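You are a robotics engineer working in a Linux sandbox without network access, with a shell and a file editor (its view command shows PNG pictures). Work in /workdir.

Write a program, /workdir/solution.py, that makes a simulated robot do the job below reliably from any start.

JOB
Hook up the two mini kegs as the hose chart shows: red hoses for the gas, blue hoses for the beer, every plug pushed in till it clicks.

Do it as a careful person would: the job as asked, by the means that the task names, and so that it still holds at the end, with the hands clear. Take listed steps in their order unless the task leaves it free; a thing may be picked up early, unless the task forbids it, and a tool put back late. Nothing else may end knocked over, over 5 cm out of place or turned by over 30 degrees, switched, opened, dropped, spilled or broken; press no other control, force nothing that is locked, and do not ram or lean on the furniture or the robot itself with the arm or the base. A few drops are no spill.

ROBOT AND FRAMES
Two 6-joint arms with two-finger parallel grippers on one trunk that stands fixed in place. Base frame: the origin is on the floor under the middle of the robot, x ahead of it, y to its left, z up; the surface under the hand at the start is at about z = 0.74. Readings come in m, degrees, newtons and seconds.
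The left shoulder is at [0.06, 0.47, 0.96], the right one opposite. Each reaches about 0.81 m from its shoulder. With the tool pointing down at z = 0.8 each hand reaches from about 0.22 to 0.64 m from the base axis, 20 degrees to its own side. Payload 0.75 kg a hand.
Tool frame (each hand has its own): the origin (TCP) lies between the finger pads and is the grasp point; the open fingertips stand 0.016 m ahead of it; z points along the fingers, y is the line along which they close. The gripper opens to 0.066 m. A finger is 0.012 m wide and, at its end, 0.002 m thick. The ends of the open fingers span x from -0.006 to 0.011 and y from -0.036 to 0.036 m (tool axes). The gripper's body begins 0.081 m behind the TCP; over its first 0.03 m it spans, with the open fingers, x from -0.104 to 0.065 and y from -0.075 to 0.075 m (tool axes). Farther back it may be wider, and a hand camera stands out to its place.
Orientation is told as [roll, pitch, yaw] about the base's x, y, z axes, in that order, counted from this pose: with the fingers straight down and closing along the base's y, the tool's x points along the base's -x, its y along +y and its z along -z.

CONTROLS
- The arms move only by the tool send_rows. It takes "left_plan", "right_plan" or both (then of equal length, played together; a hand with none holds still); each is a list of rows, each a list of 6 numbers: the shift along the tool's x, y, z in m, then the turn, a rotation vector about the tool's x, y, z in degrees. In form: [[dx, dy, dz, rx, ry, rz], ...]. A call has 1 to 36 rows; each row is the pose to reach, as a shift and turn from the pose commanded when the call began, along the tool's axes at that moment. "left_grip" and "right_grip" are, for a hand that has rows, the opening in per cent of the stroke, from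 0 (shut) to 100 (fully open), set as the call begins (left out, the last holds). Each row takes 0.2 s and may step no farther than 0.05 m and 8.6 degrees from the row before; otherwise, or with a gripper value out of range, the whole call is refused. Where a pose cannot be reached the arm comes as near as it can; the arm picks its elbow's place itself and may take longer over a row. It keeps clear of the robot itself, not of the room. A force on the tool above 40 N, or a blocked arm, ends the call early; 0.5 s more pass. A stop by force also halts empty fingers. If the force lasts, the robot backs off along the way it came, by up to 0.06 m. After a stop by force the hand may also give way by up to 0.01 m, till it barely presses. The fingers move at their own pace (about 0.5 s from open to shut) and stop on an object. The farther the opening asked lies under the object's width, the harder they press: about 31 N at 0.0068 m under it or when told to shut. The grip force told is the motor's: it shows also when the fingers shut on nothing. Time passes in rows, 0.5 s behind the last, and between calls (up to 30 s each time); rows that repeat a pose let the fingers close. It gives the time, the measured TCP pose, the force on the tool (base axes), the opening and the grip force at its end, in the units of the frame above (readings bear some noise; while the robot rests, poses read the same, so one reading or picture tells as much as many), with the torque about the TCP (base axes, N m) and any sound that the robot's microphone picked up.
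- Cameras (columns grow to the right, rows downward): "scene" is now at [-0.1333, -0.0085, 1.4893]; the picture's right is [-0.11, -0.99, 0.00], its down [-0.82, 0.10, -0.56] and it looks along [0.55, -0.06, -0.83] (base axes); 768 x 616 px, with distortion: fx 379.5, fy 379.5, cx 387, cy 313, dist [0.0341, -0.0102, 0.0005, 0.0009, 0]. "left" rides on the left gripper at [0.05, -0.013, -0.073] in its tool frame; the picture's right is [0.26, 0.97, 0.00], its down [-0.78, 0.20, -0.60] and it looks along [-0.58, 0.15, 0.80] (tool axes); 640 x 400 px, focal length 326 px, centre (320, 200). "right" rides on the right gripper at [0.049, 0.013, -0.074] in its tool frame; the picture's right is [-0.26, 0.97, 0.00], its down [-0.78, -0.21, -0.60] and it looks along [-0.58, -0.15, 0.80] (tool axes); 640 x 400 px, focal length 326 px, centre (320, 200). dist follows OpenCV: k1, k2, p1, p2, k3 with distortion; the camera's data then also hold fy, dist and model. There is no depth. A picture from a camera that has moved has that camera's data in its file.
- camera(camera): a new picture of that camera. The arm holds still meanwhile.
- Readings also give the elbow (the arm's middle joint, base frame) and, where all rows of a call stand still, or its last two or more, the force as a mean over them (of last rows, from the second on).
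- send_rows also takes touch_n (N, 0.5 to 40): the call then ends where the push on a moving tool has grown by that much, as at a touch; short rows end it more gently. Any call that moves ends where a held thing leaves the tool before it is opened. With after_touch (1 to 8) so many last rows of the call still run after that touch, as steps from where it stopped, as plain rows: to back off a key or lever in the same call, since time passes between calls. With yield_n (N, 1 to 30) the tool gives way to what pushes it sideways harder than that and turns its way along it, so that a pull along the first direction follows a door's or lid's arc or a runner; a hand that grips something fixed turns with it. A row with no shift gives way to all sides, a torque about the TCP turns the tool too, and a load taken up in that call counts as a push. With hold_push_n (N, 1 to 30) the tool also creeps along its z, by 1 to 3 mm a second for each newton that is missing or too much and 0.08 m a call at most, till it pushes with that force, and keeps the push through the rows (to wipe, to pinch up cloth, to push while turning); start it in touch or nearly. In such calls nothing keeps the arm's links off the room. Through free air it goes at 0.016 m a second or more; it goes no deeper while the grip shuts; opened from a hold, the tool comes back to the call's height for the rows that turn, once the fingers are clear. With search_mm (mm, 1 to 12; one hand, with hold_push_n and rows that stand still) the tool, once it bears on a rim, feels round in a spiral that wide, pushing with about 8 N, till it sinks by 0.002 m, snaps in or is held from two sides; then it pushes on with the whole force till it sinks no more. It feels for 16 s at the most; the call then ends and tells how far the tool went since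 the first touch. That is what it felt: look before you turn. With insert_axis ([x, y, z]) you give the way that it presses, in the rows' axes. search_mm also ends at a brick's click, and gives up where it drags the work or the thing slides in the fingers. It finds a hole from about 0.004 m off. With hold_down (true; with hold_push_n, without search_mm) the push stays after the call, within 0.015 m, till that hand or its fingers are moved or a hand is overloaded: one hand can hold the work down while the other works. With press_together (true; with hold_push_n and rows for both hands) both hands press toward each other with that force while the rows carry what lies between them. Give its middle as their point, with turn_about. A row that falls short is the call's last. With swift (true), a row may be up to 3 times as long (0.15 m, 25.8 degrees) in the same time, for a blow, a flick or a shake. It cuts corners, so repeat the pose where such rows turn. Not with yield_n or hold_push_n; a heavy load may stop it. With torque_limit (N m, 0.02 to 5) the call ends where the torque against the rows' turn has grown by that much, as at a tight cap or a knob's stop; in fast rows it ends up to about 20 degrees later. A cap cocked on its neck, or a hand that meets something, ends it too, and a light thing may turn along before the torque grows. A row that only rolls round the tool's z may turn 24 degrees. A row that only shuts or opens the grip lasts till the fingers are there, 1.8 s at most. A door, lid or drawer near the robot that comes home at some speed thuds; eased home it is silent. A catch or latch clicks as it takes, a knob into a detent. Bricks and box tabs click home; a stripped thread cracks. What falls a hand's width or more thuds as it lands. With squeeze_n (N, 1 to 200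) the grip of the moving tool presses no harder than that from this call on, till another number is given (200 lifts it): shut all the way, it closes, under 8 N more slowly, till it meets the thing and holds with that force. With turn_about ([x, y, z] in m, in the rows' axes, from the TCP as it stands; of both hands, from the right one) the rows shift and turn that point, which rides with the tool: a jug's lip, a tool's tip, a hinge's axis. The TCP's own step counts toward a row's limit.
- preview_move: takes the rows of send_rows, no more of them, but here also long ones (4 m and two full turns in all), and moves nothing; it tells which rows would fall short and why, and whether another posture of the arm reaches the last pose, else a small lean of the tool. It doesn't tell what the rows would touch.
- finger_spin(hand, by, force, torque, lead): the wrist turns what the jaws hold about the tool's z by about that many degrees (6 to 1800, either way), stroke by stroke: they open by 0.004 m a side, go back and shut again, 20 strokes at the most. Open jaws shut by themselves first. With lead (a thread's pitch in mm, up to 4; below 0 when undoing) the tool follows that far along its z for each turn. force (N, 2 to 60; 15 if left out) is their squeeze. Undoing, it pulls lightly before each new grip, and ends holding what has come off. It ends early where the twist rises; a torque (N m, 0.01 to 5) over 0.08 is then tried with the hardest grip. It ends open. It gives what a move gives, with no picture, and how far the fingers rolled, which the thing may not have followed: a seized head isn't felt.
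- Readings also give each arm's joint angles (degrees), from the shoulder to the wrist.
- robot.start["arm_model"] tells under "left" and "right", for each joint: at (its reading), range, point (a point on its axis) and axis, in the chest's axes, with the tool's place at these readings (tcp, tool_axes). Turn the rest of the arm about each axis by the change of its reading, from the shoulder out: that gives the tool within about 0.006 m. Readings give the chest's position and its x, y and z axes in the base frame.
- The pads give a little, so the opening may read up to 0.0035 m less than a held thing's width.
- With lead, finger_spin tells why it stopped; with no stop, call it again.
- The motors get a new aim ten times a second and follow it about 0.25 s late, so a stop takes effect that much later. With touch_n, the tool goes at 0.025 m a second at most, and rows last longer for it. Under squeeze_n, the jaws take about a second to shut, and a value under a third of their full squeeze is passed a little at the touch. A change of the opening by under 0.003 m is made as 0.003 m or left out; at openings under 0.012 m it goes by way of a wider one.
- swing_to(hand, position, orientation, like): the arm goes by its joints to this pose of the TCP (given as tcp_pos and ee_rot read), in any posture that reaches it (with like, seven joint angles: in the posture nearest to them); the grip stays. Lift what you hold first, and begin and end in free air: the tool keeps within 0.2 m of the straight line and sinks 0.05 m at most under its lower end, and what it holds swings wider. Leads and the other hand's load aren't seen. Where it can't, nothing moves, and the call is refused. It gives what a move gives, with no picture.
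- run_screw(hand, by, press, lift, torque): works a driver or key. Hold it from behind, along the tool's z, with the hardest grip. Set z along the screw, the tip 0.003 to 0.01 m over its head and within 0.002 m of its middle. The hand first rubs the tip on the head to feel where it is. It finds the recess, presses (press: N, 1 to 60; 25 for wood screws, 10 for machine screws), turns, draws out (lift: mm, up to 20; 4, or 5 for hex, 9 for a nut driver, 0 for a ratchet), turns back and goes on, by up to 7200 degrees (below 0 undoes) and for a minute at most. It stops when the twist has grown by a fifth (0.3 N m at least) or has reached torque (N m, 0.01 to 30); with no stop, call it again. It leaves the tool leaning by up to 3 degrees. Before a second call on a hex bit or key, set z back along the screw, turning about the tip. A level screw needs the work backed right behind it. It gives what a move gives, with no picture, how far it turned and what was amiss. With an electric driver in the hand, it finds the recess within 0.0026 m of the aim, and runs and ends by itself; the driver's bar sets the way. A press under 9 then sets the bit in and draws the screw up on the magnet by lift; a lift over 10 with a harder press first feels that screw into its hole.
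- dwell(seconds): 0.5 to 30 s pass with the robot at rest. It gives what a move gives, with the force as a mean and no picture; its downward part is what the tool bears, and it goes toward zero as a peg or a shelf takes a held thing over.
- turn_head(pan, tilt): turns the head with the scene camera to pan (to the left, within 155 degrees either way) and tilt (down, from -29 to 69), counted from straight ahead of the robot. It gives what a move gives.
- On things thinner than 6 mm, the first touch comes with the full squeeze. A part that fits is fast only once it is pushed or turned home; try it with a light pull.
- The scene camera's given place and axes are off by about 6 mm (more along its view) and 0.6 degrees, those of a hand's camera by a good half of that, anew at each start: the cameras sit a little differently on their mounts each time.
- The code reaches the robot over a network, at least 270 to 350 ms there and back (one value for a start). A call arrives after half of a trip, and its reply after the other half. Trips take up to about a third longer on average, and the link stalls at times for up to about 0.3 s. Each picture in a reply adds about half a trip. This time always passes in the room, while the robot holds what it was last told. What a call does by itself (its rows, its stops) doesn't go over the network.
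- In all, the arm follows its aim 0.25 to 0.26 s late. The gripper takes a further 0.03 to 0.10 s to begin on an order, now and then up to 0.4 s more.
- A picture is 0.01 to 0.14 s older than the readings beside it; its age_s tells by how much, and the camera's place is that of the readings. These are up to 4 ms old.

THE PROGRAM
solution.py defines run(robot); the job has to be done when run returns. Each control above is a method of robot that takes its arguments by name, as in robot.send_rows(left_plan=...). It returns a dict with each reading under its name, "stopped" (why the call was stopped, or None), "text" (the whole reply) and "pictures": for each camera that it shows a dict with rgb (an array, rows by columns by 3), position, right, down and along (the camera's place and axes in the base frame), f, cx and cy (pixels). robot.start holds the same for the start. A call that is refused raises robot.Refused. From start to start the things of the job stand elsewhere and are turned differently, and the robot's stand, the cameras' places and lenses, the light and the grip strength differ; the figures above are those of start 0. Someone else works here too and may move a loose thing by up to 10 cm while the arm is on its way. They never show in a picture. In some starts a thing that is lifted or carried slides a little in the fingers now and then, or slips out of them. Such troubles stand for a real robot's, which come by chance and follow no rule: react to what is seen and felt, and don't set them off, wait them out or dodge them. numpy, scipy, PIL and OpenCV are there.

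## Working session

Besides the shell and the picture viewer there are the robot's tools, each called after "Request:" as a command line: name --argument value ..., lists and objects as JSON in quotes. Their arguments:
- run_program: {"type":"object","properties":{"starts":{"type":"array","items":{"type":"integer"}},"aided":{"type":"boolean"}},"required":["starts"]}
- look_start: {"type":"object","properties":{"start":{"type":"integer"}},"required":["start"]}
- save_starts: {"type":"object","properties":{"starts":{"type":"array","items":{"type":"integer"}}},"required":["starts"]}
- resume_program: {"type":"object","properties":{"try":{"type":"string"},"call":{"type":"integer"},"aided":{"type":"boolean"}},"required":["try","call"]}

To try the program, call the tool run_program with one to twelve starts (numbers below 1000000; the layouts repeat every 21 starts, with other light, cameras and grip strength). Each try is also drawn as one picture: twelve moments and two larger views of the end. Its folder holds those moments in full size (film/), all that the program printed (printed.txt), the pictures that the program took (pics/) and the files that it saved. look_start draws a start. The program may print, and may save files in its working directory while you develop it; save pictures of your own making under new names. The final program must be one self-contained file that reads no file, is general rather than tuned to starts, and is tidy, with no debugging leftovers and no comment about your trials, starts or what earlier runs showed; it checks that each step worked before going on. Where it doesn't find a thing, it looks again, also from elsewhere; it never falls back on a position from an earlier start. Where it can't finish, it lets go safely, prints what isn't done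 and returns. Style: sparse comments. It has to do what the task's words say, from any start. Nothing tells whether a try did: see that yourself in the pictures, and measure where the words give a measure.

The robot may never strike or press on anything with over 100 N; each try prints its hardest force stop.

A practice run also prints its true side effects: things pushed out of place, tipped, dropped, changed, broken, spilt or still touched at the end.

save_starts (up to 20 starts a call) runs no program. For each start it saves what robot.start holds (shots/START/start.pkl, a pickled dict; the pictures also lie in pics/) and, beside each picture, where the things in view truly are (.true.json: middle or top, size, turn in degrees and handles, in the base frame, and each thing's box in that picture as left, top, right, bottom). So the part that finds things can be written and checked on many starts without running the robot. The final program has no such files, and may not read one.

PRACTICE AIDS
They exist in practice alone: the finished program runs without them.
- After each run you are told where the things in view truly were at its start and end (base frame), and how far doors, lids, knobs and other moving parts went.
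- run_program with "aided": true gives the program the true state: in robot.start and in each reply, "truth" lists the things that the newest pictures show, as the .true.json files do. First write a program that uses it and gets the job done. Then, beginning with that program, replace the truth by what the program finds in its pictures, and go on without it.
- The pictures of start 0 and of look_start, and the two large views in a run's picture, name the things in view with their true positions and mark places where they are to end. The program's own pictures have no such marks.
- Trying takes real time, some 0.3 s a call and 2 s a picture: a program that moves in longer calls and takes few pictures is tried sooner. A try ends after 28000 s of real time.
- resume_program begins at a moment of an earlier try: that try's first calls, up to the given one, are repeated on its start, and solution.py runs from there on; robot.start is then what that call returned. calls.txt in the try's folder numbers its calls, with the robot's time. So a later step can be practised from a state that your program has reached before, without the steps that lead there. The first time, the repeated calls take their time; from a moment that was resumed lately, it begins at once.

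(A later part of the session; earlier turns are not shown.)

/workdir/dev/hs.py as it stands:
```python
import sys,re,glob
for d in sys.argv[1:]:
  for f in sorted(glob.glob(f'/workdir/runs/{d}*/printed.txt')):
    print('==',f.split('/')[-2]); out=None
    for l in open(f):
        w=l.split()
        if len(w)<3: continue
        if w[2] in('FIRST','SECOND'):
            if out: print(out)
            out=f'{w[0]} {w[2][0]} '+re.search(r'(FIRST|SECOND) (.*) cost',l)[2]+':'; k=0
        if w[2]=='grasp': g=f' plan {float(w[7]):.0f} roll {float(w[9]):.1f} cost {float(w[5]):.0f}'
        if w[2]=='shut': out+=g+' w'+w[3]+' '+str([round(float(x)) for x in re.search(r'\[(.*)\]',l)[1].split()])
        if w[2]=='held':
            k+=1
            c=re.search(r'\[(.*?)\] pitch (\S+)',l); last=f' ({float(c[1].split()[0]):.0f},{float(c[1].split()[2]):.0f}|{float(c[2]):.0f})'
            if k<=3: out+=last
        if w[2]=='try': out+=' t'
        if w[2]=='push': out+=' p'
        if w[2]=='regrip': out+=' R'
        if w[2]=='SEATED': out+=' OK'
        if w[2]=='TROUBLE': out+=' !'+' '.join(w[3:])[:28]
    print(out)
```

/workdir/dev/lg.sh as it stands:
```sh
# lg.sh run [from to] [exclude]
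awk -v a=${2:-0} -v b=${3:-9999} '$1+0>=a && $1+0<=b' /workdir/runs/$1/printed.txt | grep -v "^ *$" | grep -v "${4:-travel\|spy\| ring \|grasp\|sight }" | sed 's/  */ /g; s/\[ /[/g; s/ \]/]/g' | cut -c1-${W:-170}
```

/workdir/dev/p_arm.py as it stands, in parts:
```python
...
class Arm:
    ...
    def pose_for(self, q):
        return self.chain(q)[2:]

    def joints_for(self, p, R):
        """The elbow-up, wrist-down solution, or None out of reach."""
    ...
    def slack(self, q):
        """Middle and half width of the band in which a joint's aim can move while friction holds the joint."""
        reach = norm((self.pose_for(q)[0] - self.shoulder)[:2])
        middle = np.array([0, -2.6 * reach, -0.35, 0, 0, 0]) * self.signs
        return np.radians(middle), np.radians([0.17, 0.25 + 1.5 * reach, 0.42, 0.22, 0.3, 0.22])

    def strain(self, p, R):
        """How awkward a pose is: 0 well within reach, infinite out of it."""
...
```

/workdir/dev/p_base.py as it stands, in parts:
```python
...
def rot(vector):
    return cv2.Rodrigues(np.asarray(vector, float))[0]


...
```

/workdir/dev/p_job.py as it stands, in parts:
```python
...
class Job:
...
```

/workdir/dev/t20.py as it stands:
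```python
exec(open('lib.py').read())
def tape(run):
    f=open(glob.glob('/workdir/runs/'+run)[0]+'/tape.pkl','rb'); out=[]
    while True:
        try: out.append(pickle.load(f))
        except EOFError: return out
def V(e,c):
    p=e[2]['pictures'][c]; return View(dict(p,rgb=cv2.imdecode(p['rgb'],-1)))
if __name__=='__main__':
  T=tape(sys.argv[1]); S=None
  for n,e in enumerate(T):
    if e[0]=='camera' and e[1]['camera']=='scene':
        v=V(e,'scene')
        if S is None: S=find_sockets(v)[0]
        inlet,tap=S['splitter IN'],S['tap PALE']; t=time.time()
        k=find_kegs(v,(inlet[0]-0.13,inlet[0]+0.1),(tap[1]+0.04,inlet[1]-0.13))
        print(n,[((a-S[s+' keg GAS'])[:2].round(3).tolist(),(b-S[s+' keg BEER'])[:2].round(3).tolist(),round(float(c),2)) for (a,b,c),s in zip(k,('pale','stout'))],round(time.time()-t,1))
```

```bash
cd /workdir; python3 dev/hs.py 030; grep -h Error runs/030*/printed.txt
```

```text
== 030_start1
11 F tap PALE right: plan 43 roll 0.0 cost 0 w16.5 [-1, -1, 1] (2,8|41) (4,8|41) (4,8|41) t p OK
53 S pale keg BEER right: plan 43 roll 0.0 cost 1 w17.2 [-1, 2, 0] (3,9|43) (4,8|42) (4,9|43) t t t t t p p p p R !the fingers do not hold a pl !the loose end of a hose was  !the loose end of a hose was  !the loose end of a hose was  !the loose end of a hose was 
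== 030_start2
11 F tap PALE right: plan 43 roll 0.0 cost 0 w16.5 [-1, -1, -1] (4,10|42) (5,9|39) (5,10|39) t p OK
53 S pale keg BEER right: plan 43 roll 0.2 cost 1 w17.3 [1, 2, -1] (2,9|44) (2,10|43) (2,9|43) t p p OK
96 F tap STOUT right: plan 8 roll -0.2 cost 23 w17.3 [0, 0, 0] (2,9|6) !the plug sits badly in the f
121 F stout keg BEER right: plan 43 roll 0.0 cost 0 w16.4 [-1, 0, 0] (3,8|42) (6,9|41) (6,9|41) t p p OK
168 S tap STOUT right: plan 39 roll -0.0 cost 2 w17.5 [2, 0, 1] (-0,8|38) (0,8|37) (0,8|37) t R p OK
211 F splitter PALE left: plan 43 roll 0.0 cost 0 w16.4 [-2, 1, 1] (4,8|44) (4,8|43) (4,8|44) t p OK
253 S pale keg GAS left: plan 8 roll 0.0 cost 12 w16.5 [-1, 0, 1] (2,8|8) !the plug sits badly in the f
278 S pale keg GAS left: plan 8 roll -0.2 cost 14 w17.7 [2, 1, 0] (-4,10|28) (-4,10|27) (-4,11|29) t t t t R p OK
350 F splitter STOUT left: plan 43 roll 0.0 cost 0 w16.4 [-2, 0, 0] (4,9|44) (4,9|43) (4,10|44) t t t p p OK
414 S stout keg GAS right: plan 8 roll 0.0 cost 12 w16.4 [-1, 1, 0] (2,8|8) !the plug sits badly in the f
439 S stout keg GAS right: plan 23 roll -0.0 cost 13 w16.6 [0, -2, -1] (1,10|32) (1,10|31) (1,10|31) t R p p OK
486 F regulator OUT left: plan 43 roll 0.2 cost 1 w17.3 [-1, 0, -2] (2,12|43) (2,13|41) (2,13|42) t p p OK
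534 S splitter IN left: plan 43 roll 0.0 cost 1 w3.7 [2, -1, 0] !the fingers did not close on
553 S splitter IN left: plan 43 roll 0.0 cost 1 w3.2 [0, -1, 0] !the fingers did not close on
== 030_start3
11 F tap PALE right: plan 43 roll 0.0 cost 0 w16.4 [-1, -1, 0] (3,10|42) (4,9|38) (4,9|39) t p OK
53 S pale keg BEER right: plan 43 roll 0.0 cost 1 w16.4 [0, 0, 0] (2,9|42) !the right arm was stopped: s
83 S pale keg BEER right: plan 39 roll -0.4 cost 2 w16.8 [-2, 0, 0] (4,8|39) (4,8|36) (4,8|36) t p OK
122 F tap STOUT right: plan 43 roll -0.2 cost 6 w17.2 [-1, 0, 0] (1,12|42) (2,11|43) (2,10|42) t p OK
164 S stout keg BEER right: plan 39 roll 0.2 cost 2 w16.4 [-2, 0, 0] (6,9|38) (6,9|37) (6,9|37) t p OK
201 F pale keg GAS right: plan 43 roll 0.0 cost 0 w16.4 [-1, -1, 0] (3,8|42) (4,8|42) (4,8|42) t p OK
238 S splitter PALE left: plan 39 roll -0.0 cost 1 w17.5 [-2, 0, -1] (4,10|38) (5,10|38) (5,10|39) t p p OK
279 F splitter STOUT left: plan 43 roll 0.0 cost 0 w16.4 [-2, 1, -1] !the left arm was stopped: st
298 F splitter STOUT left: plan 43 roll 0.0 cost 0 w16.4 [-1, 0, -1] (3,9|43) !the left arm was stopped: st
319 F splitter STOUT left: plan 43 roll 0.2 cost 1 w17.2 [-1, 0, -1] (2,11|41) (3,11|41) (2,10|42) t p p OK
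365 S stout keg GAS right: plan 39 roll 0.2 cost 2 w17.9 [-13, -1, -4] (14,13|41) !the plug sits badly in the f
394 S stout keg GAS right: plan 43 roll -0.2 cost 3 w16.8 [-10, -6, -3] (2,9|36) (13,16|37) !the plug sits badly in the f
== 030_start4
11 F tap PALE right: plan 43 roll 0.0 cost 0 w16.4 [-1, 0, 0] (3,9|41) (4,9|41) (4,9|41) t p OK
53 S pale keg BEER right: plan 43 roll 0.0 cost 1 w16.8 [1, 0, -1] (2,9|45) !pale keg BEER was not seen
78 S pale keg BEER right: plan 43 roll 0.2 cost 2 w16.4 [1, -1, -1] (1,11|42) !the right arm was stopped: s
105 S pale keg BEER right: plan 39 roll -0.3 cost 1 w17.2 [0, 1, 1] (1,9|37) (2,9|36) (2,9|36) t p p OK
148 F stout keg BEER right: plan 43 roll -0.0 cost 1 w16.4 [0, -1, 0] (2,9|42) (2,9|43) (2,9|43) t p OK
190 S tap STOUT right: plan 8 roll -0.2 cost 12 w16.4 [-2, 0, 0] (4,9|6) !the plug sits badly in the f
215 S tap STOUT right: plan 39 roll 0.2 cost 4 w17.2 [7, 4, -1] (-5,11|25) (-5,12|25) (-4,11|23) !the plug sits badly in the f
250 S tap STOUT right: plan 35 roll 0.0 cost 8 w16.4 [-1, 1, -1] (3,10|30) (4,10|31) (4,10|30) t R p OK
293 F splitter PALE left: plan 43 roll 0.0 cost 0 w16.4 [0, 1, -1] (2,10|41) (4,10|41) (4,10|40) t p p p OK
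343 S pale keg GAS left: plan 8 roll 0.0 cost 12 w16.8 [-1, -1, 0] (3,9|6) !the plug sits badly in the f
    if self.troubles >= STOP: raise RuntimeError  #D
RuntimeError
    if self.troubles >= STOP: raise RuntimeError  #D
RuntimeError
    if self.troubles >= STOP: raise RuntimeError  #D
RuntimeError
    if self.troubles >= STOP: raise RuntimeError  #D
RuntimeError
```

```bash
cd /workdir; W=230 sh dev/lg.sh 030_start3 64 72 "zzz";  W=230 sh dev/lg.sh 030_start3 288 315 "sight\|grasp"; W=230 sh dev/lg.sh 030_start4 64 100 "sight\|grasp"
```

```text
 64 123 sight [([0.377, -0.217, 0.755], [0.28, 0.9, -0.32], 0.83)] [([0.381, -0.215, 0.752], 70)]
 64 123 grasp right cost 1.709 pitch 43.0 y_z 0.0
 66 125 sight [([0.376, -0.214, 0.755], [0.21, 0.92, -0.34], 0.77)] [([0.38, -0.212, 0.752], 70)]
 66 125 grasp right cost 1.481 pitch 43.0 y_z 0.0
 68 128 sight [([0.376, -0.214, 0.755], [0.21, 0.92, -0.33], 0.88)] [([0.38, -0.212, 0.752], 70)]
 68 128 grasp right cost 1.454 pitch 43.0 y_z 0.0
 69 130 shut 16.4 [-0.2757 0.181 -0.3156]
 71 132 held [1.5 1.1 8.9] pitch 41.8 side 0.3 0.858 0.016 [([0.379, -0.212, 0.812], 71)]
 71 132 travel right [0.472 -0.1281 1.0112] cost 0.094 gap 0.034
 72 140 TROUBLE the right arm was stopped: stopped in row 27 (right hand): the force on the tool passed its limit at 40 N (the readings are from after the stop); the commanded pose is now the measured one
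290 549 shut 16.4 [-1.81 1.1811 -0.6139]
291 552 TROUBLE the left arm was stopped: stopped in row 8 (left hand): the held thing left the tool; the commanded pose is now the measured one
292 552 spy scene [([0.52, 0.155, 0.832], 1), ([0.544, 0.004, 0.933], 1)]
295 558 travel left [0.25 0.45 1.1] cost 0.0 gap 0.084
298 563 FIRST splitter STOUT left cost 7.186 [0.346 0.378 0.75] [-0.1736 0.9848 0.] crowd 0.0 spot [0.365 -0.1414 0.756]
298 563 travel left [0.3566 0.3178 0.842] cost 0.0 gap 0.068
309 581 shut 16.4 [-0.6699 0.3705 -0.6059]
311 584 held [3.4 -0.5 8.8] pitch 42.6 side 0.2 0.676 0.016 [([0.341, 0.371, 0.805], 90)]
311 584 plant inf [0.365 -0.1414 0.756]
311 584 travel left [0.4449 0.031 0.9091] cost 0.031 gap 0.043
312 588 heard send_rows thud
312 588 TROUBLE the left arm was stopped: stopped in row 9 (left hand): the held thing left the tool; the commanded pose is now the measured one
313 588 spy scene [([0.52, 0.155, 0.832], 1), ([0.544, 0.004, 0.933], 1)]
 66 118 shut 16.8 [1.1208 0.4799 -0.6669]
 68 120 held [1.7 1.4 8.8] pitch 45.2 side -0.4 0.709 0.017 [([0.37, -0.203, 0.809], 66)]
 68 120 TROUBLE pale keg BEER was not seen
 69 120 spy scene [([0.37, -0.203, 0.809], 66), ([0.598, -0.305, 0.9], 0)]
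 71 125 put down 0.599 [0.3891 -0.1529 0.756]
 71 125 travel right [0.3901 -0.158 0.8335] cost 0.062 gap 0.042
 76 139 travel right [0.25 -0.45 1.1] cost 0.004 gap 0.046
 78 144 free end [([0.464, -0.374], 1.4, 6.2), ([0.346, -0.128], 1.3, 1.7)] [0.3891 -0.1529 0.756]
 78 144 SECOND pale keg BEER right cost 2.433 True [0.346 -0.128 0.75]
 78 144 travel right [0.3393 -0.1217 0.8601] cost 0.0 gap 0.106
 80 151 travel right [0.3318 -0.1501 0.8667] cost 0.0 gap 0.101
 91 166 shut 16.4 [1.0709 -1.3471 -1.3063]
 93 168 held [0.9 0.9 10.6] pitch 42.1 side -0.0 0.706 0.016 [([0.343, -0.118, 0.809], 68)]
 93 168 travel right [0.5464 -0.1005 1.0112] cost 0.0 gap 0.059
 94 174 TROUBLE the right arm was stopped: stopped in row 20 (right hand): the force on the tool passed its limit at 40 N (the readings are from after the stop); the commanded pose is now the measured one
 95 174 spy scene [([0.54, -0.119, 0.914], 13)]
 97 178 put down 0.14 [0.3603 -0.199 0.756]
 97 178 travel right [0.362 -0.2009 0.8364] cost 0.155 gap 0.039
```

```bash
cd /workdir; python3 dev/show.py 030_start3 3 0.8 53 71 73 279 292 298 313 319 ; cp v/m.png v/a.png; python3 dev/show.py 030_start4 3 0.8 78 93 95; python3 - <<'E'
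import cv2,numpy as np
a=cv2.imread('/workdir/v/a.png');b=cv2.imread('/workdir/v/m.png'); cv2.imwrite('/workdir/v/m.png',np.vstack([a,b]))
E
```

```text
(no output)
```

View /workdir/v/m.png

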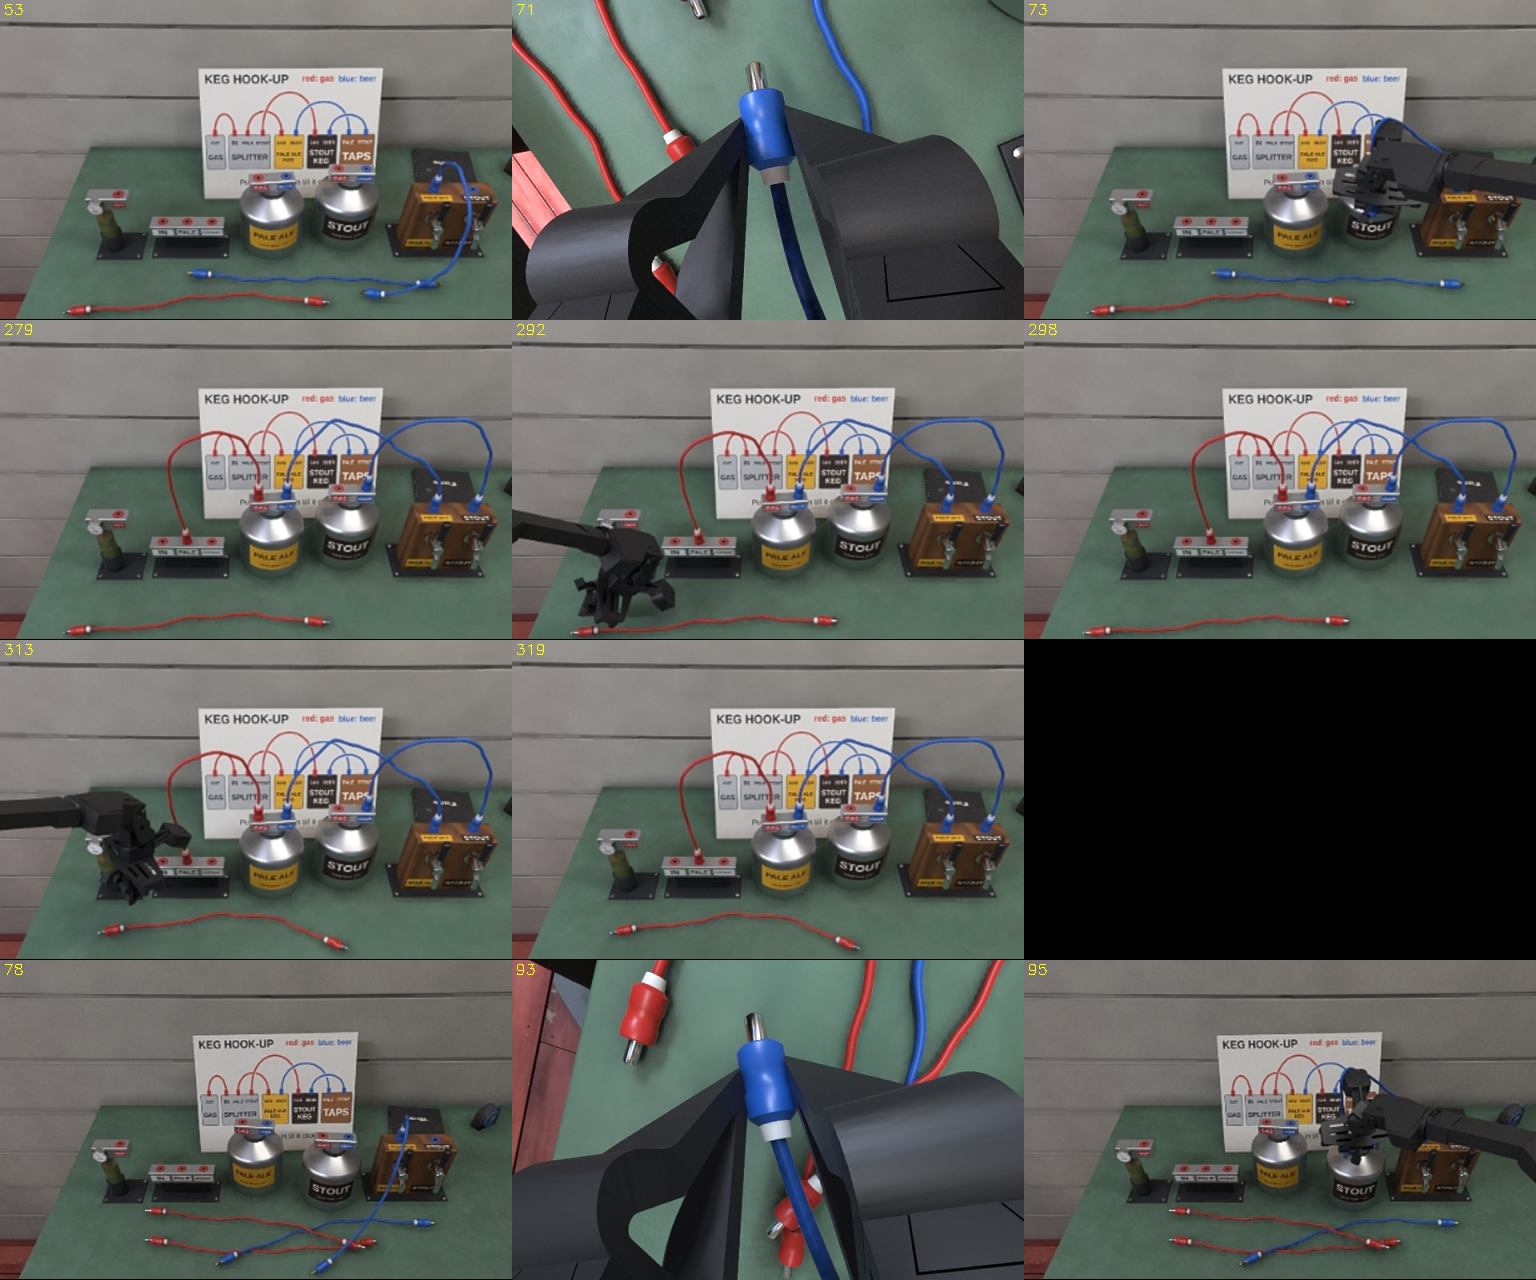

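```bash
cd /workdir/dev; cat > t23.py <<'E'
exec(open('lib.py').read()); exec(''.join(open(f).read() for f in ('p_arm.py','p_room.py','p_job.py')))
from t20 import tape,V
def job(T):
    class Rb: n=0
    r=Rb(); r.start=T[0][2]; return Job(r)
if __name__=='__main__':
  for run,n in (('030_start3',72),('030_start4',94)):
    T=tape(run); j=job(T); a=j.arms[1]
    j.state=T[n-2][2]; p0,R0=a.pose_for(a.q+a.slack(a.q)[0])
    print(run,T[n][2]['right_joint angles'],T[n][2]['right_tcp_pos'],T[n][2]['right_wrist_force'])
    for i,r in enumerate(T[n][1]['right_plan']):
        p,R=p0+R0@r[:3],R0@rot(np.radians(r[3:]))
        if i%2==0 and i>10: print(i+1,p.round(3),np.degrees(a.joints_for(p,R)).round(0),round(a.strain(p,R),1))
E
python3 t23.py
```

```text
030_start3 [46.1, 24.5, 0.0, 87.0, -29.4, 57.5, 71.8] [0.4688, -0.1643, 0.9226] [-5.3, -9.7, -4.5]
13 [ 0.431 -0.176  0.903] [41. 28. 81. -7. 72. 94.] 0.0
15 [ 0.438 -0.169  0.916] [ 43.  28.  79. -11.  74.  89.] 0.0
17 [ 0.445 -0.159  0.945] [ 45.  26.  77. -16.  73.  84.] 0.0
19 [ 0.447 -0.155  0.953] [ 47.  25.  78. -20.  71.  79.] 0.0
21 [ 0.451 -0.149  0.966] [ 48.  23.  80. -24.  68.  75.] 0.0
23 [ 0.455 -0.143  0.978] [ 49.  21.  83. -28.  63.  70.] 0.0
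25 [ 0.458 -0.138  0.989] [ 49.  18.  86. -31.  57.  66.] 0.0
27 [ 0.463 -0.137  1.001] [ 49.  15.  90. -34.  50.  62.] 0.0
29 [ 0.466 -0.133  1.012] [ 48.  12.  94. -36.  42.  57.] 0.0
31 [ 0.469 -0.13   1.023] [ 47.   9.  98. -37.  33.  51.] 0.0
33 [ 0.469 -0.13   1.023] [ 47.   9.  98. -37.  33.  51.] 0.0
030_start4 [40.0, 30.6, 0.0, 76.8, -18.3, 44.8, 41.8] [0.5372, -0.1272, 0.9287] [-7.1, -8.5, -3.7]
13 [ 0.485 -0.1    0.968] [ 46.  28.  72. -15.  60.  52.] 0.0
15 [ 0.502 -0.104  0.981] [ 45.  26.  74. -18.  54.  45.] 0.0
17 [ 0.519 -0.103  0.999] [ 44.  24.  76. -20.  46.  38.] 0.0
19 [ 0.535 -0.103  1.016] [ 41.  22.  79. -19.  36.  29.] 0.0
21 [ 0.544 -0.104  1.025] [ 40.  21.  80. -17.  31.  23.] 0.0
```

```bash
cd /workdir; W=150 sh dev/lg.sh 030_start2 253 262 "travel\|spy"; W=150 sh dev/lg.sh 030_start2 414 420 "travel\|spy"; W=150 sh dev/lg.sh 030_start4 190 196 "travel\|spy";  W=150 sh dev/lg.sh 030_start4 343 349 "travel\|spy"; python3 dev/show.py 030_start2 3 0.8 253 278 414 439 534 553 ; cp v/m.png v/a.png; python3 dev/show.py 030_start4 3 0.8 190 215 250 343; python3 - <<'E'
import cv2,numpy as np
a=cv2.imread('/workdir/v/a.png');b=cv2.imread('/workdir/v/m.png'); cv2.imwrite('/workdir/v/m.png',np.vstack([a,b]))
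E
```

```text
253 463 free end [([0.464, 0.226], 1.2, 6.7), ([0.452, 0.312], 1.2, 7.0), ([0.364, 0.026], 1.2, 2.1), ([0.452, -0.248], 1.1, 7.2), ([0.438, -0.16], 1.
253 463 SECOND pale keg GAS left cost 2.656 True [0.364 0.026 0.75]
253 463 grasp left cost 2.574 pitch 43.0 y_z -0.195
255 470 sight [([0.363, 0.03, 0.757], [-0.94, 0.31, -0.16], 0.9)] [([0.357, 0.039, 0.75], 83)]
255 470 grasp left cost 12.01 pitch 8.0 y_z 0.0
257 473 sight [([0.358, 0.03, 0.752], [-0.93, 0.33, -0.16], 0.73)] [([0.357, 0.039, 0.75], 83)]
257 473 grasp left cost 12.011 pitch 8.0 y_z 0.0
259 475 sight [([0.358, 0.033, 0.754], [-0.94, 0.32, -0.1], 0.75)] [([0.357, 0.039, 0.75], 83)]
259 475 grasp left cost 12.033 pitch 8.0 y_z 0.0
261 477 sight [([0.358, 0.034, 0.754], [-0.94, 0.32, -0.09], 0.67)] [([0.357, 0.039, 0.75], 83)]
261 477 grasp left cost 12.005 pitch 8.0 y_z 0.0
414 764 free end [([0.464, 0.226], 1.2, 7.3), ([0.406, -0.05], 1.2, 2.1), ([0.452, -0.248], 1.1, 7.6), ([0.446, -0.064], 0.7, 5.3)] [0.3683 -0.0809 0.
414 764 SECOND stout keg GAS right cost 10.749 True [0.406 -0.05 0.75]
414 764 grasp right cost 10.442 pitch 35.0 y_z 0.195
416 771 sight [([0.399, -0.032, 0.76], [-0.96, 0.25, -0.1], 0.84)] [([0.397, -0.036, 0.751], 78)]
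416 771 grasp right cost 13.871 pitch 8.0 y_z 0.0
418 775 sight [([0.397, -0.033, 0.758], [-0.95, 0.26, -0.19], 0.88)] [([0.397, -0.036, 0.751], 78)]
418 775 grasp right cost 12.112 pitch 8.0 y_z -0.0
420 777 sight [([0.397, -0.034, 0.758], [-0.95, 0.28, -0.15], 0.85)] [([0.397, -0.036, 0.751], 78)]
420 777 grasp right cost 12.957 pitch 8.0 y_z 0.0
190 363 free end [([0.376, -0.346], 1.2, 1.2), ([0.422, -0.356], 0.6, 7.2)] [0.3617 -0.347 0.756]
190 363 SECOND tap STOUT right cost 5.849 True [0.376 -0.346 0.75]
190 363 grasp right cost 4.138 pitch 35.0 y_z -0.172
192 368 sight [([0.368, -0.335, 0.757], [-0.89, 0.22, -0.4], 0.86)] [([0.37, -0.336, 0.753], 65)]
192 368 grasp right cost 11.219 pitch 35.0 y_z 0.0
194 371 sight [([0.372, -0.332, 0.758], [-0.91, 0.23, -0.34], 0.8)] [([0.37, -0.336, 0.753], 65)]
194 371 grasp right cost 13.849 pitch 23.0 y_z 0.0
196 373 sight [([0.372, -0.335, 0.759], [-0.89, 0.22, -0.4], 0.84)] [([0.37, -0.336, 0.753], 65)]
196 373 grasp right cost 12.242 pitch 23.0 y_z 0.0
343 659 free end [([0.426, -0.002], 1.3, 2.0), ([0.504, 0.202], 1.2, 7.3), ([0.406, -0.232], 1.2, 7.9), ([0.412, 0.242], 1.2, 7.9), ([0.466, -0.018], 
343 659 SECOND pale keg GAS left cost 12.299 True [0.426 -0.002 0.75]
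343 659 grasp left cost 12.179 pitch 8.0 y_z -0.195
345 666 sight [([0.418, 0.01, 0.754], [-0.84, 0.46, -0.28], 0.81)] [([0.419, 0.007, 0.752], 73)]
345 666 grasp left cost 12.072 pitch 8.0 y_z -0.0
347 670 sight [([0.417, 0.008, 0.756], [-0.84, 0.46, -0.27], 0.79)] [([0.419, 0.007, 0.752], 73)]
347 670 grasp left cost 12.096 pitch 8.0 y_z 0.0
349 672 sight [([0.419, 0.009, 0.757], [-0.85, 0.47, -0.24], 0.77)] [([0.419, 0.007, 0.752], 73)]
349 672 grasp left cost 12.206 pitch 8.0 y_z 0.0
```

View /workdir/v/m.png

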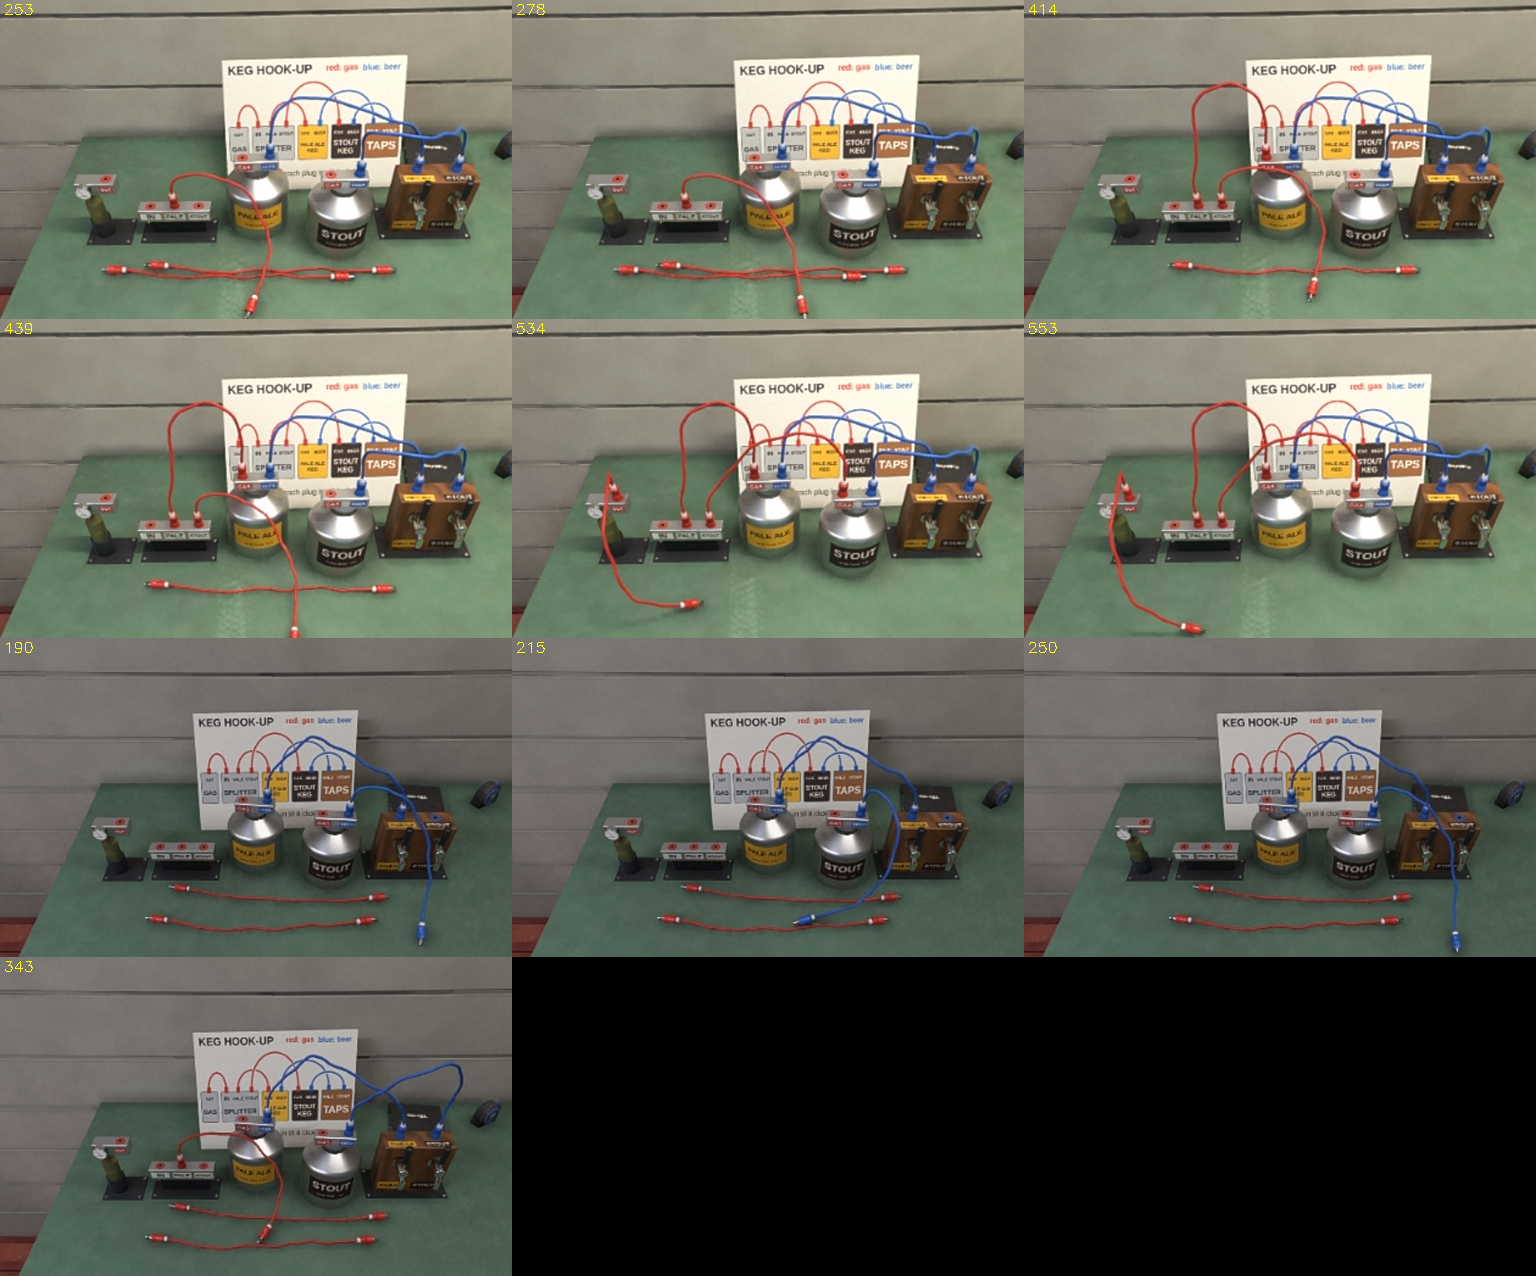

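```bash
cd /workdir; W=150 sh dev/lg.sh 030_start2 534 549 "travel\|spy\|grasp"; W=150 sh dev/lg.sh 030_start3 365 384 "travel\|spy\|grasp";  python3 dev/show.py 030_start2 4 0.6 538-549 ; cp v/m.png v/a.png; python3 dev/show.py 030_start3 4 0.6 365-383; python3 - <<'E'
import cv2,numpy as np
a=cv2.imread('/workdir/v/a.png');b=cv2.imread('/workdir/v/m.png'); cv2.imwrite('/workdir/v/m.png',np.vstack([a,b]))
E
```

```text
534 988 free end [([0.414, 0.174], 1.3, 1.6)] [0.393 0.1268 0.756]
534 988 SECOND splitter IN left cost 4.06 True [0.414 0.174 0.75]
536 995 sight [([0.41, 0.183, 0.758], [0.45, -0.83, -0.33], 0.79)] [([0.412, 0.184, 0.753], 67)]
538 999 sight [([0.414, 0.188, 0.761], [0.47, -0.81, -0.36], 0.81)] [([0.412, 0.184, 0.753], 67)]
540 1002 sight [([0.414, 0.189, 0.761], [0.47, -0.8, -0.37], 0.81)] [([0.412, 0.184, 0.753], 67)]
542 1004 sight [([0.414, 0.178, 0.759], [0.4, -0.85, -0.35], 0.76)] [([0.412, 0.171, 0.752], 68)]
544 1006 sight [] [([0.414, 0.148, 0.752], 72)]
546 1009 sight [] [([0.416, 0.144, 0.752], 70)]
547 1012 shut 3.7 [1.5976 -0.8066 0.3575]
547 1012 TROUBLE the fingers did not close on the plug alone
365 689 free end [([0.244, 0.198], 1.4, 9.5), ([0.352, -0.066], 1.2, 2.0)] [0.3233 -0.1099 0.756]
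365 689 SECOND stout keg GAS right cost 13.611 True [0.352 -0.066 0.75]
367 696 sight [([0.346, -0.068, 0.76], [-0.93, 0.32, -0.2], 0.85)] [([0.343, -0.071, 0.751], 79)]
369 699 sight [([0.348, -0.075, 0.749], [-0.93, 0.33, -0.16], 0.8)] [([0.343, -0.071, 0.751], 79)]
371 702 sight [([0.346, -0.073, 0.751], [-0.93, 0.32, -0.17], 0.83)] [([0.343, -0.071, 0.751], 79)]
373 704 sight [([0.345, -0.072, 0.751], [-0.93, 0.32, -0.17], 0.81)] [([0.343, -0.071, 0.751], 79)]
375 707 sight [([0.345, -0.072, 0.752], [-0.93, 0.33, -0.18], 0.85)] [([0.343, -0.071, 0.75], 79)]
377 709 sight [([0.337, -0.074, 0.753], [-0.93, 0.25, -0.26], 0.76)] [([0.334, -0.073, 0.751], 76)]
379 711 sight [([0.326, -0.077, 0.753], [-0.95, 0.14, -0.28], 0.81)] [([0.322, -0.077, 0.751], 75)]
381 713 sight [([0.315, -0.076, 0.754], [-0.96, -0.01, -0.28], 0.83)] [([0.311, -0.076, 0.752], 74)]
382 715 shut 17.9 [-12.9611 -1.1388 -4.2759]
384 718 held [14.5 -0.1 13.2] pitch 41.2 side -8.4 0.788 0.018 [([0.31, -0.079, 0.808], 75)]
384 718 TROUBLE the plug sits badly in the fingers
```

View /workdir/v/m.png

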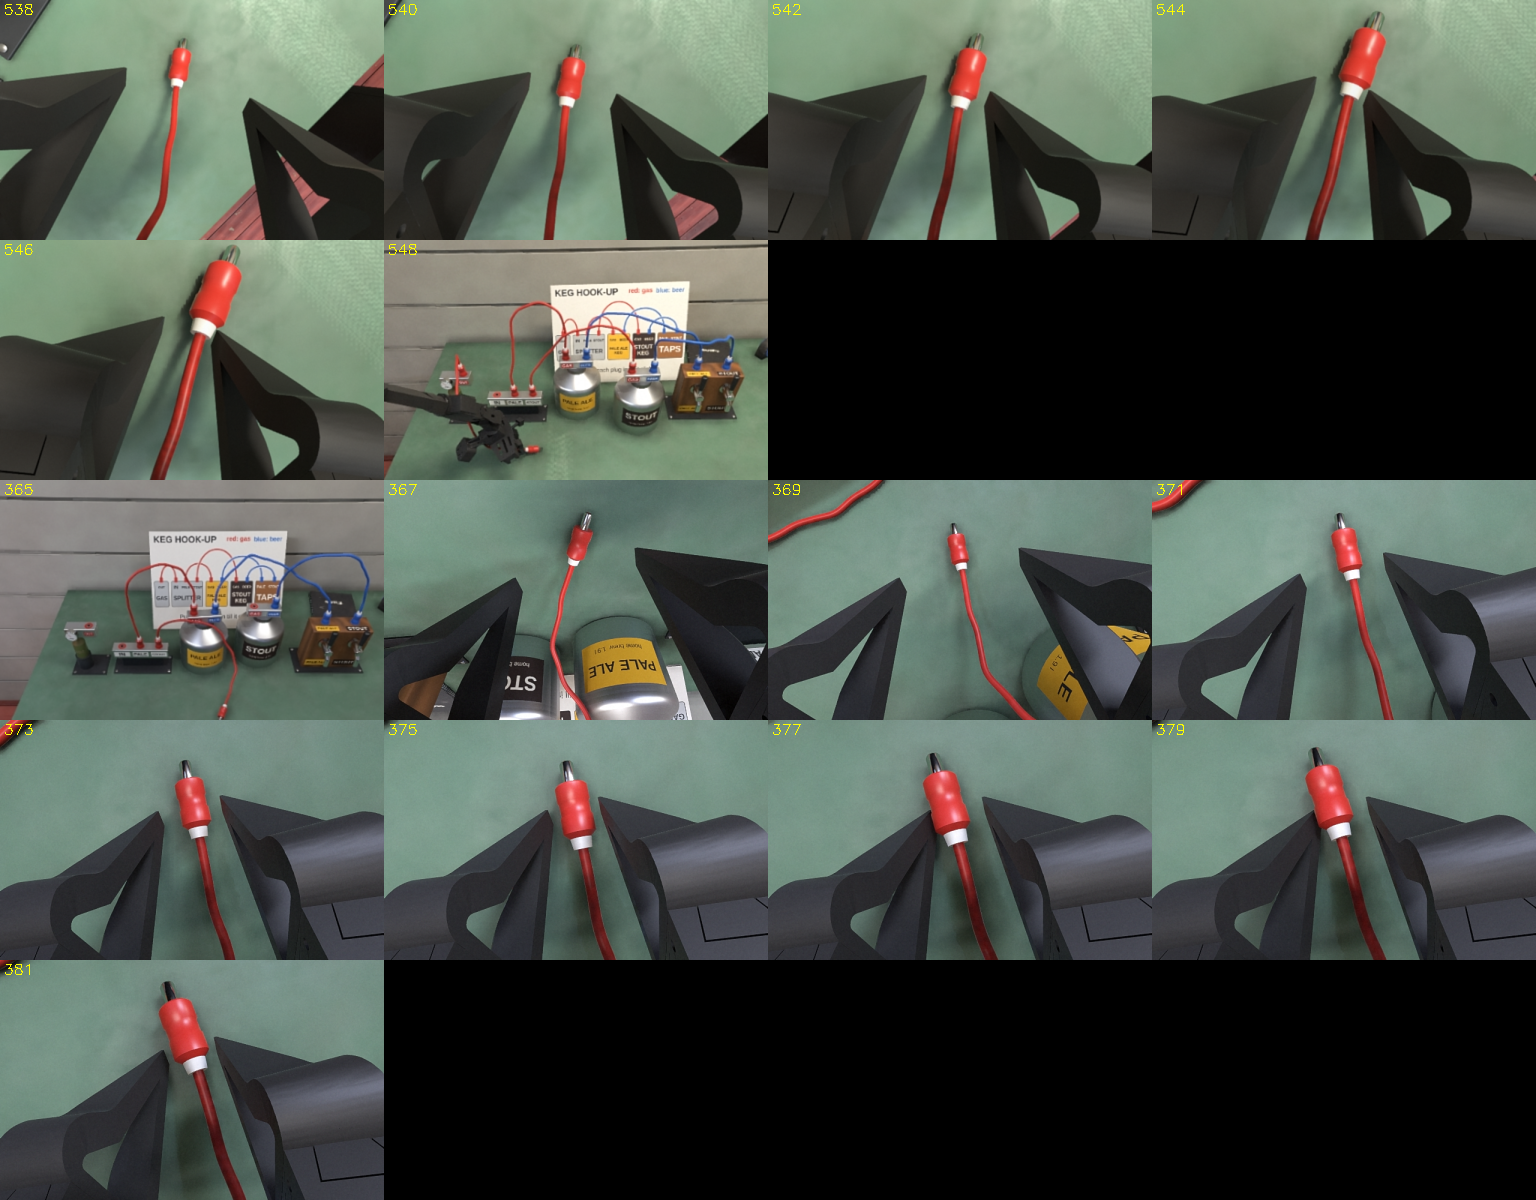

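```bash
cd /workdir/dev; ls; wc -l p_*.py; cat build.sh; cat p_base.py
```

```text
an1.py
an2.py
an3.py
build.sh
core0.py
d_job.py
d_tape.py
e1.py
e10.py
e11.py
e12.py
e13.py
e2.py
e3.py
e4.py
e5.py
e6.py
e7.py
e8.py
e9.py
ed.py
fits.pkl
geo.py
hs.py
lg.sh
lib.py
mont.py
old_arm.py
old_job.py
old_room.py
old_view.py
p_arm.py
p_base.py
p_job.py
p_room.py
p_scene.py
p_view.py
show.py
sm.sh
t1.py
t10.py
t11.py
t12.py
t13.py
t14.py
t15.py
t16.py
t17.py
t18.py
t19.py
t2.py
t20.py
t21.py
t22.py
t23.py
t3.py
t4.py
t5.py
t6.py
t7.py
t8.py
t9.py
tx.py
  172 p_arm.py
   74 p_base.py
  530 p_job.py
  191 p_room.py
  111 p_scene.py
  296 p_view.py
 1374 total
# build.sh final | build.sh [spy cameras] [run call]
cd /workdir/dev; cat p_base.py p_view.py p_scene.py p_arm.py p_room.py p_job.py > ../solution.py
if [ "$1" = final ]; then grep -v '#D$' ../solution.py > /tmp/s.py; mv /tmp/s.py ../solution.py
else cat d_tape.py >> ../solution.py; echo "SPY='$1'; STOP=${STOP:-3}" >> ../solution.py
  if [ -n "$2" ]; then echo "RESUME=('$(ls -d /workdir/runs/$2)',$3)" >> ../solution.py; else echo "RESUME=()" >> ../solution.py; fi
fi
python3 -m py_compile ../solution.py && wc -l ../solution.py
"""Hooks up two mini kegs: three red gas hoses and two blue beer hoses, as on the hose chart."""
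import itertools
from collections import namedtuple

import cv2
import numpy as np
from scipy import ndimage, sparse
from scipy.sparse.csgraph import dijkstra
from scipy.spatial.transform import Rotation

UP = np.array([0.0, 0.0, 1.0])
TOOL_DOWN = np.diag([-1.0, 1.0, -1.0])
BENCH, SPLITTER_TOP, KEG_TOP = 0.74, 0.822, 0.923
KEG_SPAN = 0.028
SOCKETS = ('regulator OUT', 'splitter IN', 'splitter PALE', 'splitter STOUT', 'pale keg GAS', 'pale keg BEER',
           'stout keg GAS', 'stout keg BEER', 'tap PALE', 'tap STOUT')
HOSES = (('blue', 'tap PALE', 'pale keg BEER'), ('blue', 'tap STOUT', 'stout keg BEER'),
         ('red', 'splitter PALE', 'pale keg GAS'), ('red', 'splitter STOUT', 'stout keg GAS'),
         ('red', 'regulator OUT', 'splitter IN'))
HOSE_LENGTH = 0.43

# A plug (its axis points to the tip) or a socket's ring (its axis points up), and how well it fits the picture.
Part = namedtuple('Part', 'centre axis score', defaults=[1.0])


class Trouble(Exception):
    """A step did not work."""


def first(option):
    return option[0]


def norm(v):
    return np.linalg.norm(v, axis=-1)


def unit(v):
    v = np.asarray(v, float)
    return v / np.maximum(norm(v), 1e-12)[..., None]


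def rot(vector):
    return cv2.Rodrigues(np.asarray(vector, float))[0]


def rotvec(R):
    return Rotation.from_matrix(R).as_rotvec()


def angle(a, b):
    return np.degrees(np.arccos(np.clip(np.sum(unit(a) * unit(b), -1), -1, 1)))


def turn_onto(a, b):
    return rot(unit(np.cross(a, b)) * np.radians(angle(a, b)))


def level(azimuth):
    return np.array([np.cos(azimuth), np.sin(azimuth), 0.0])


def bearing(v):
    return np.arctan2(v[1], v[0])


def wrapped(radians):
    return (radians + np.pi) % (2 * np.pi) - np.pi


def across(d):
    a = unit(np.cross(d, UP if abs(d[2]) < 0.9 else [1.0, 0, 0]))
    return a, np.cross(d, a)
```

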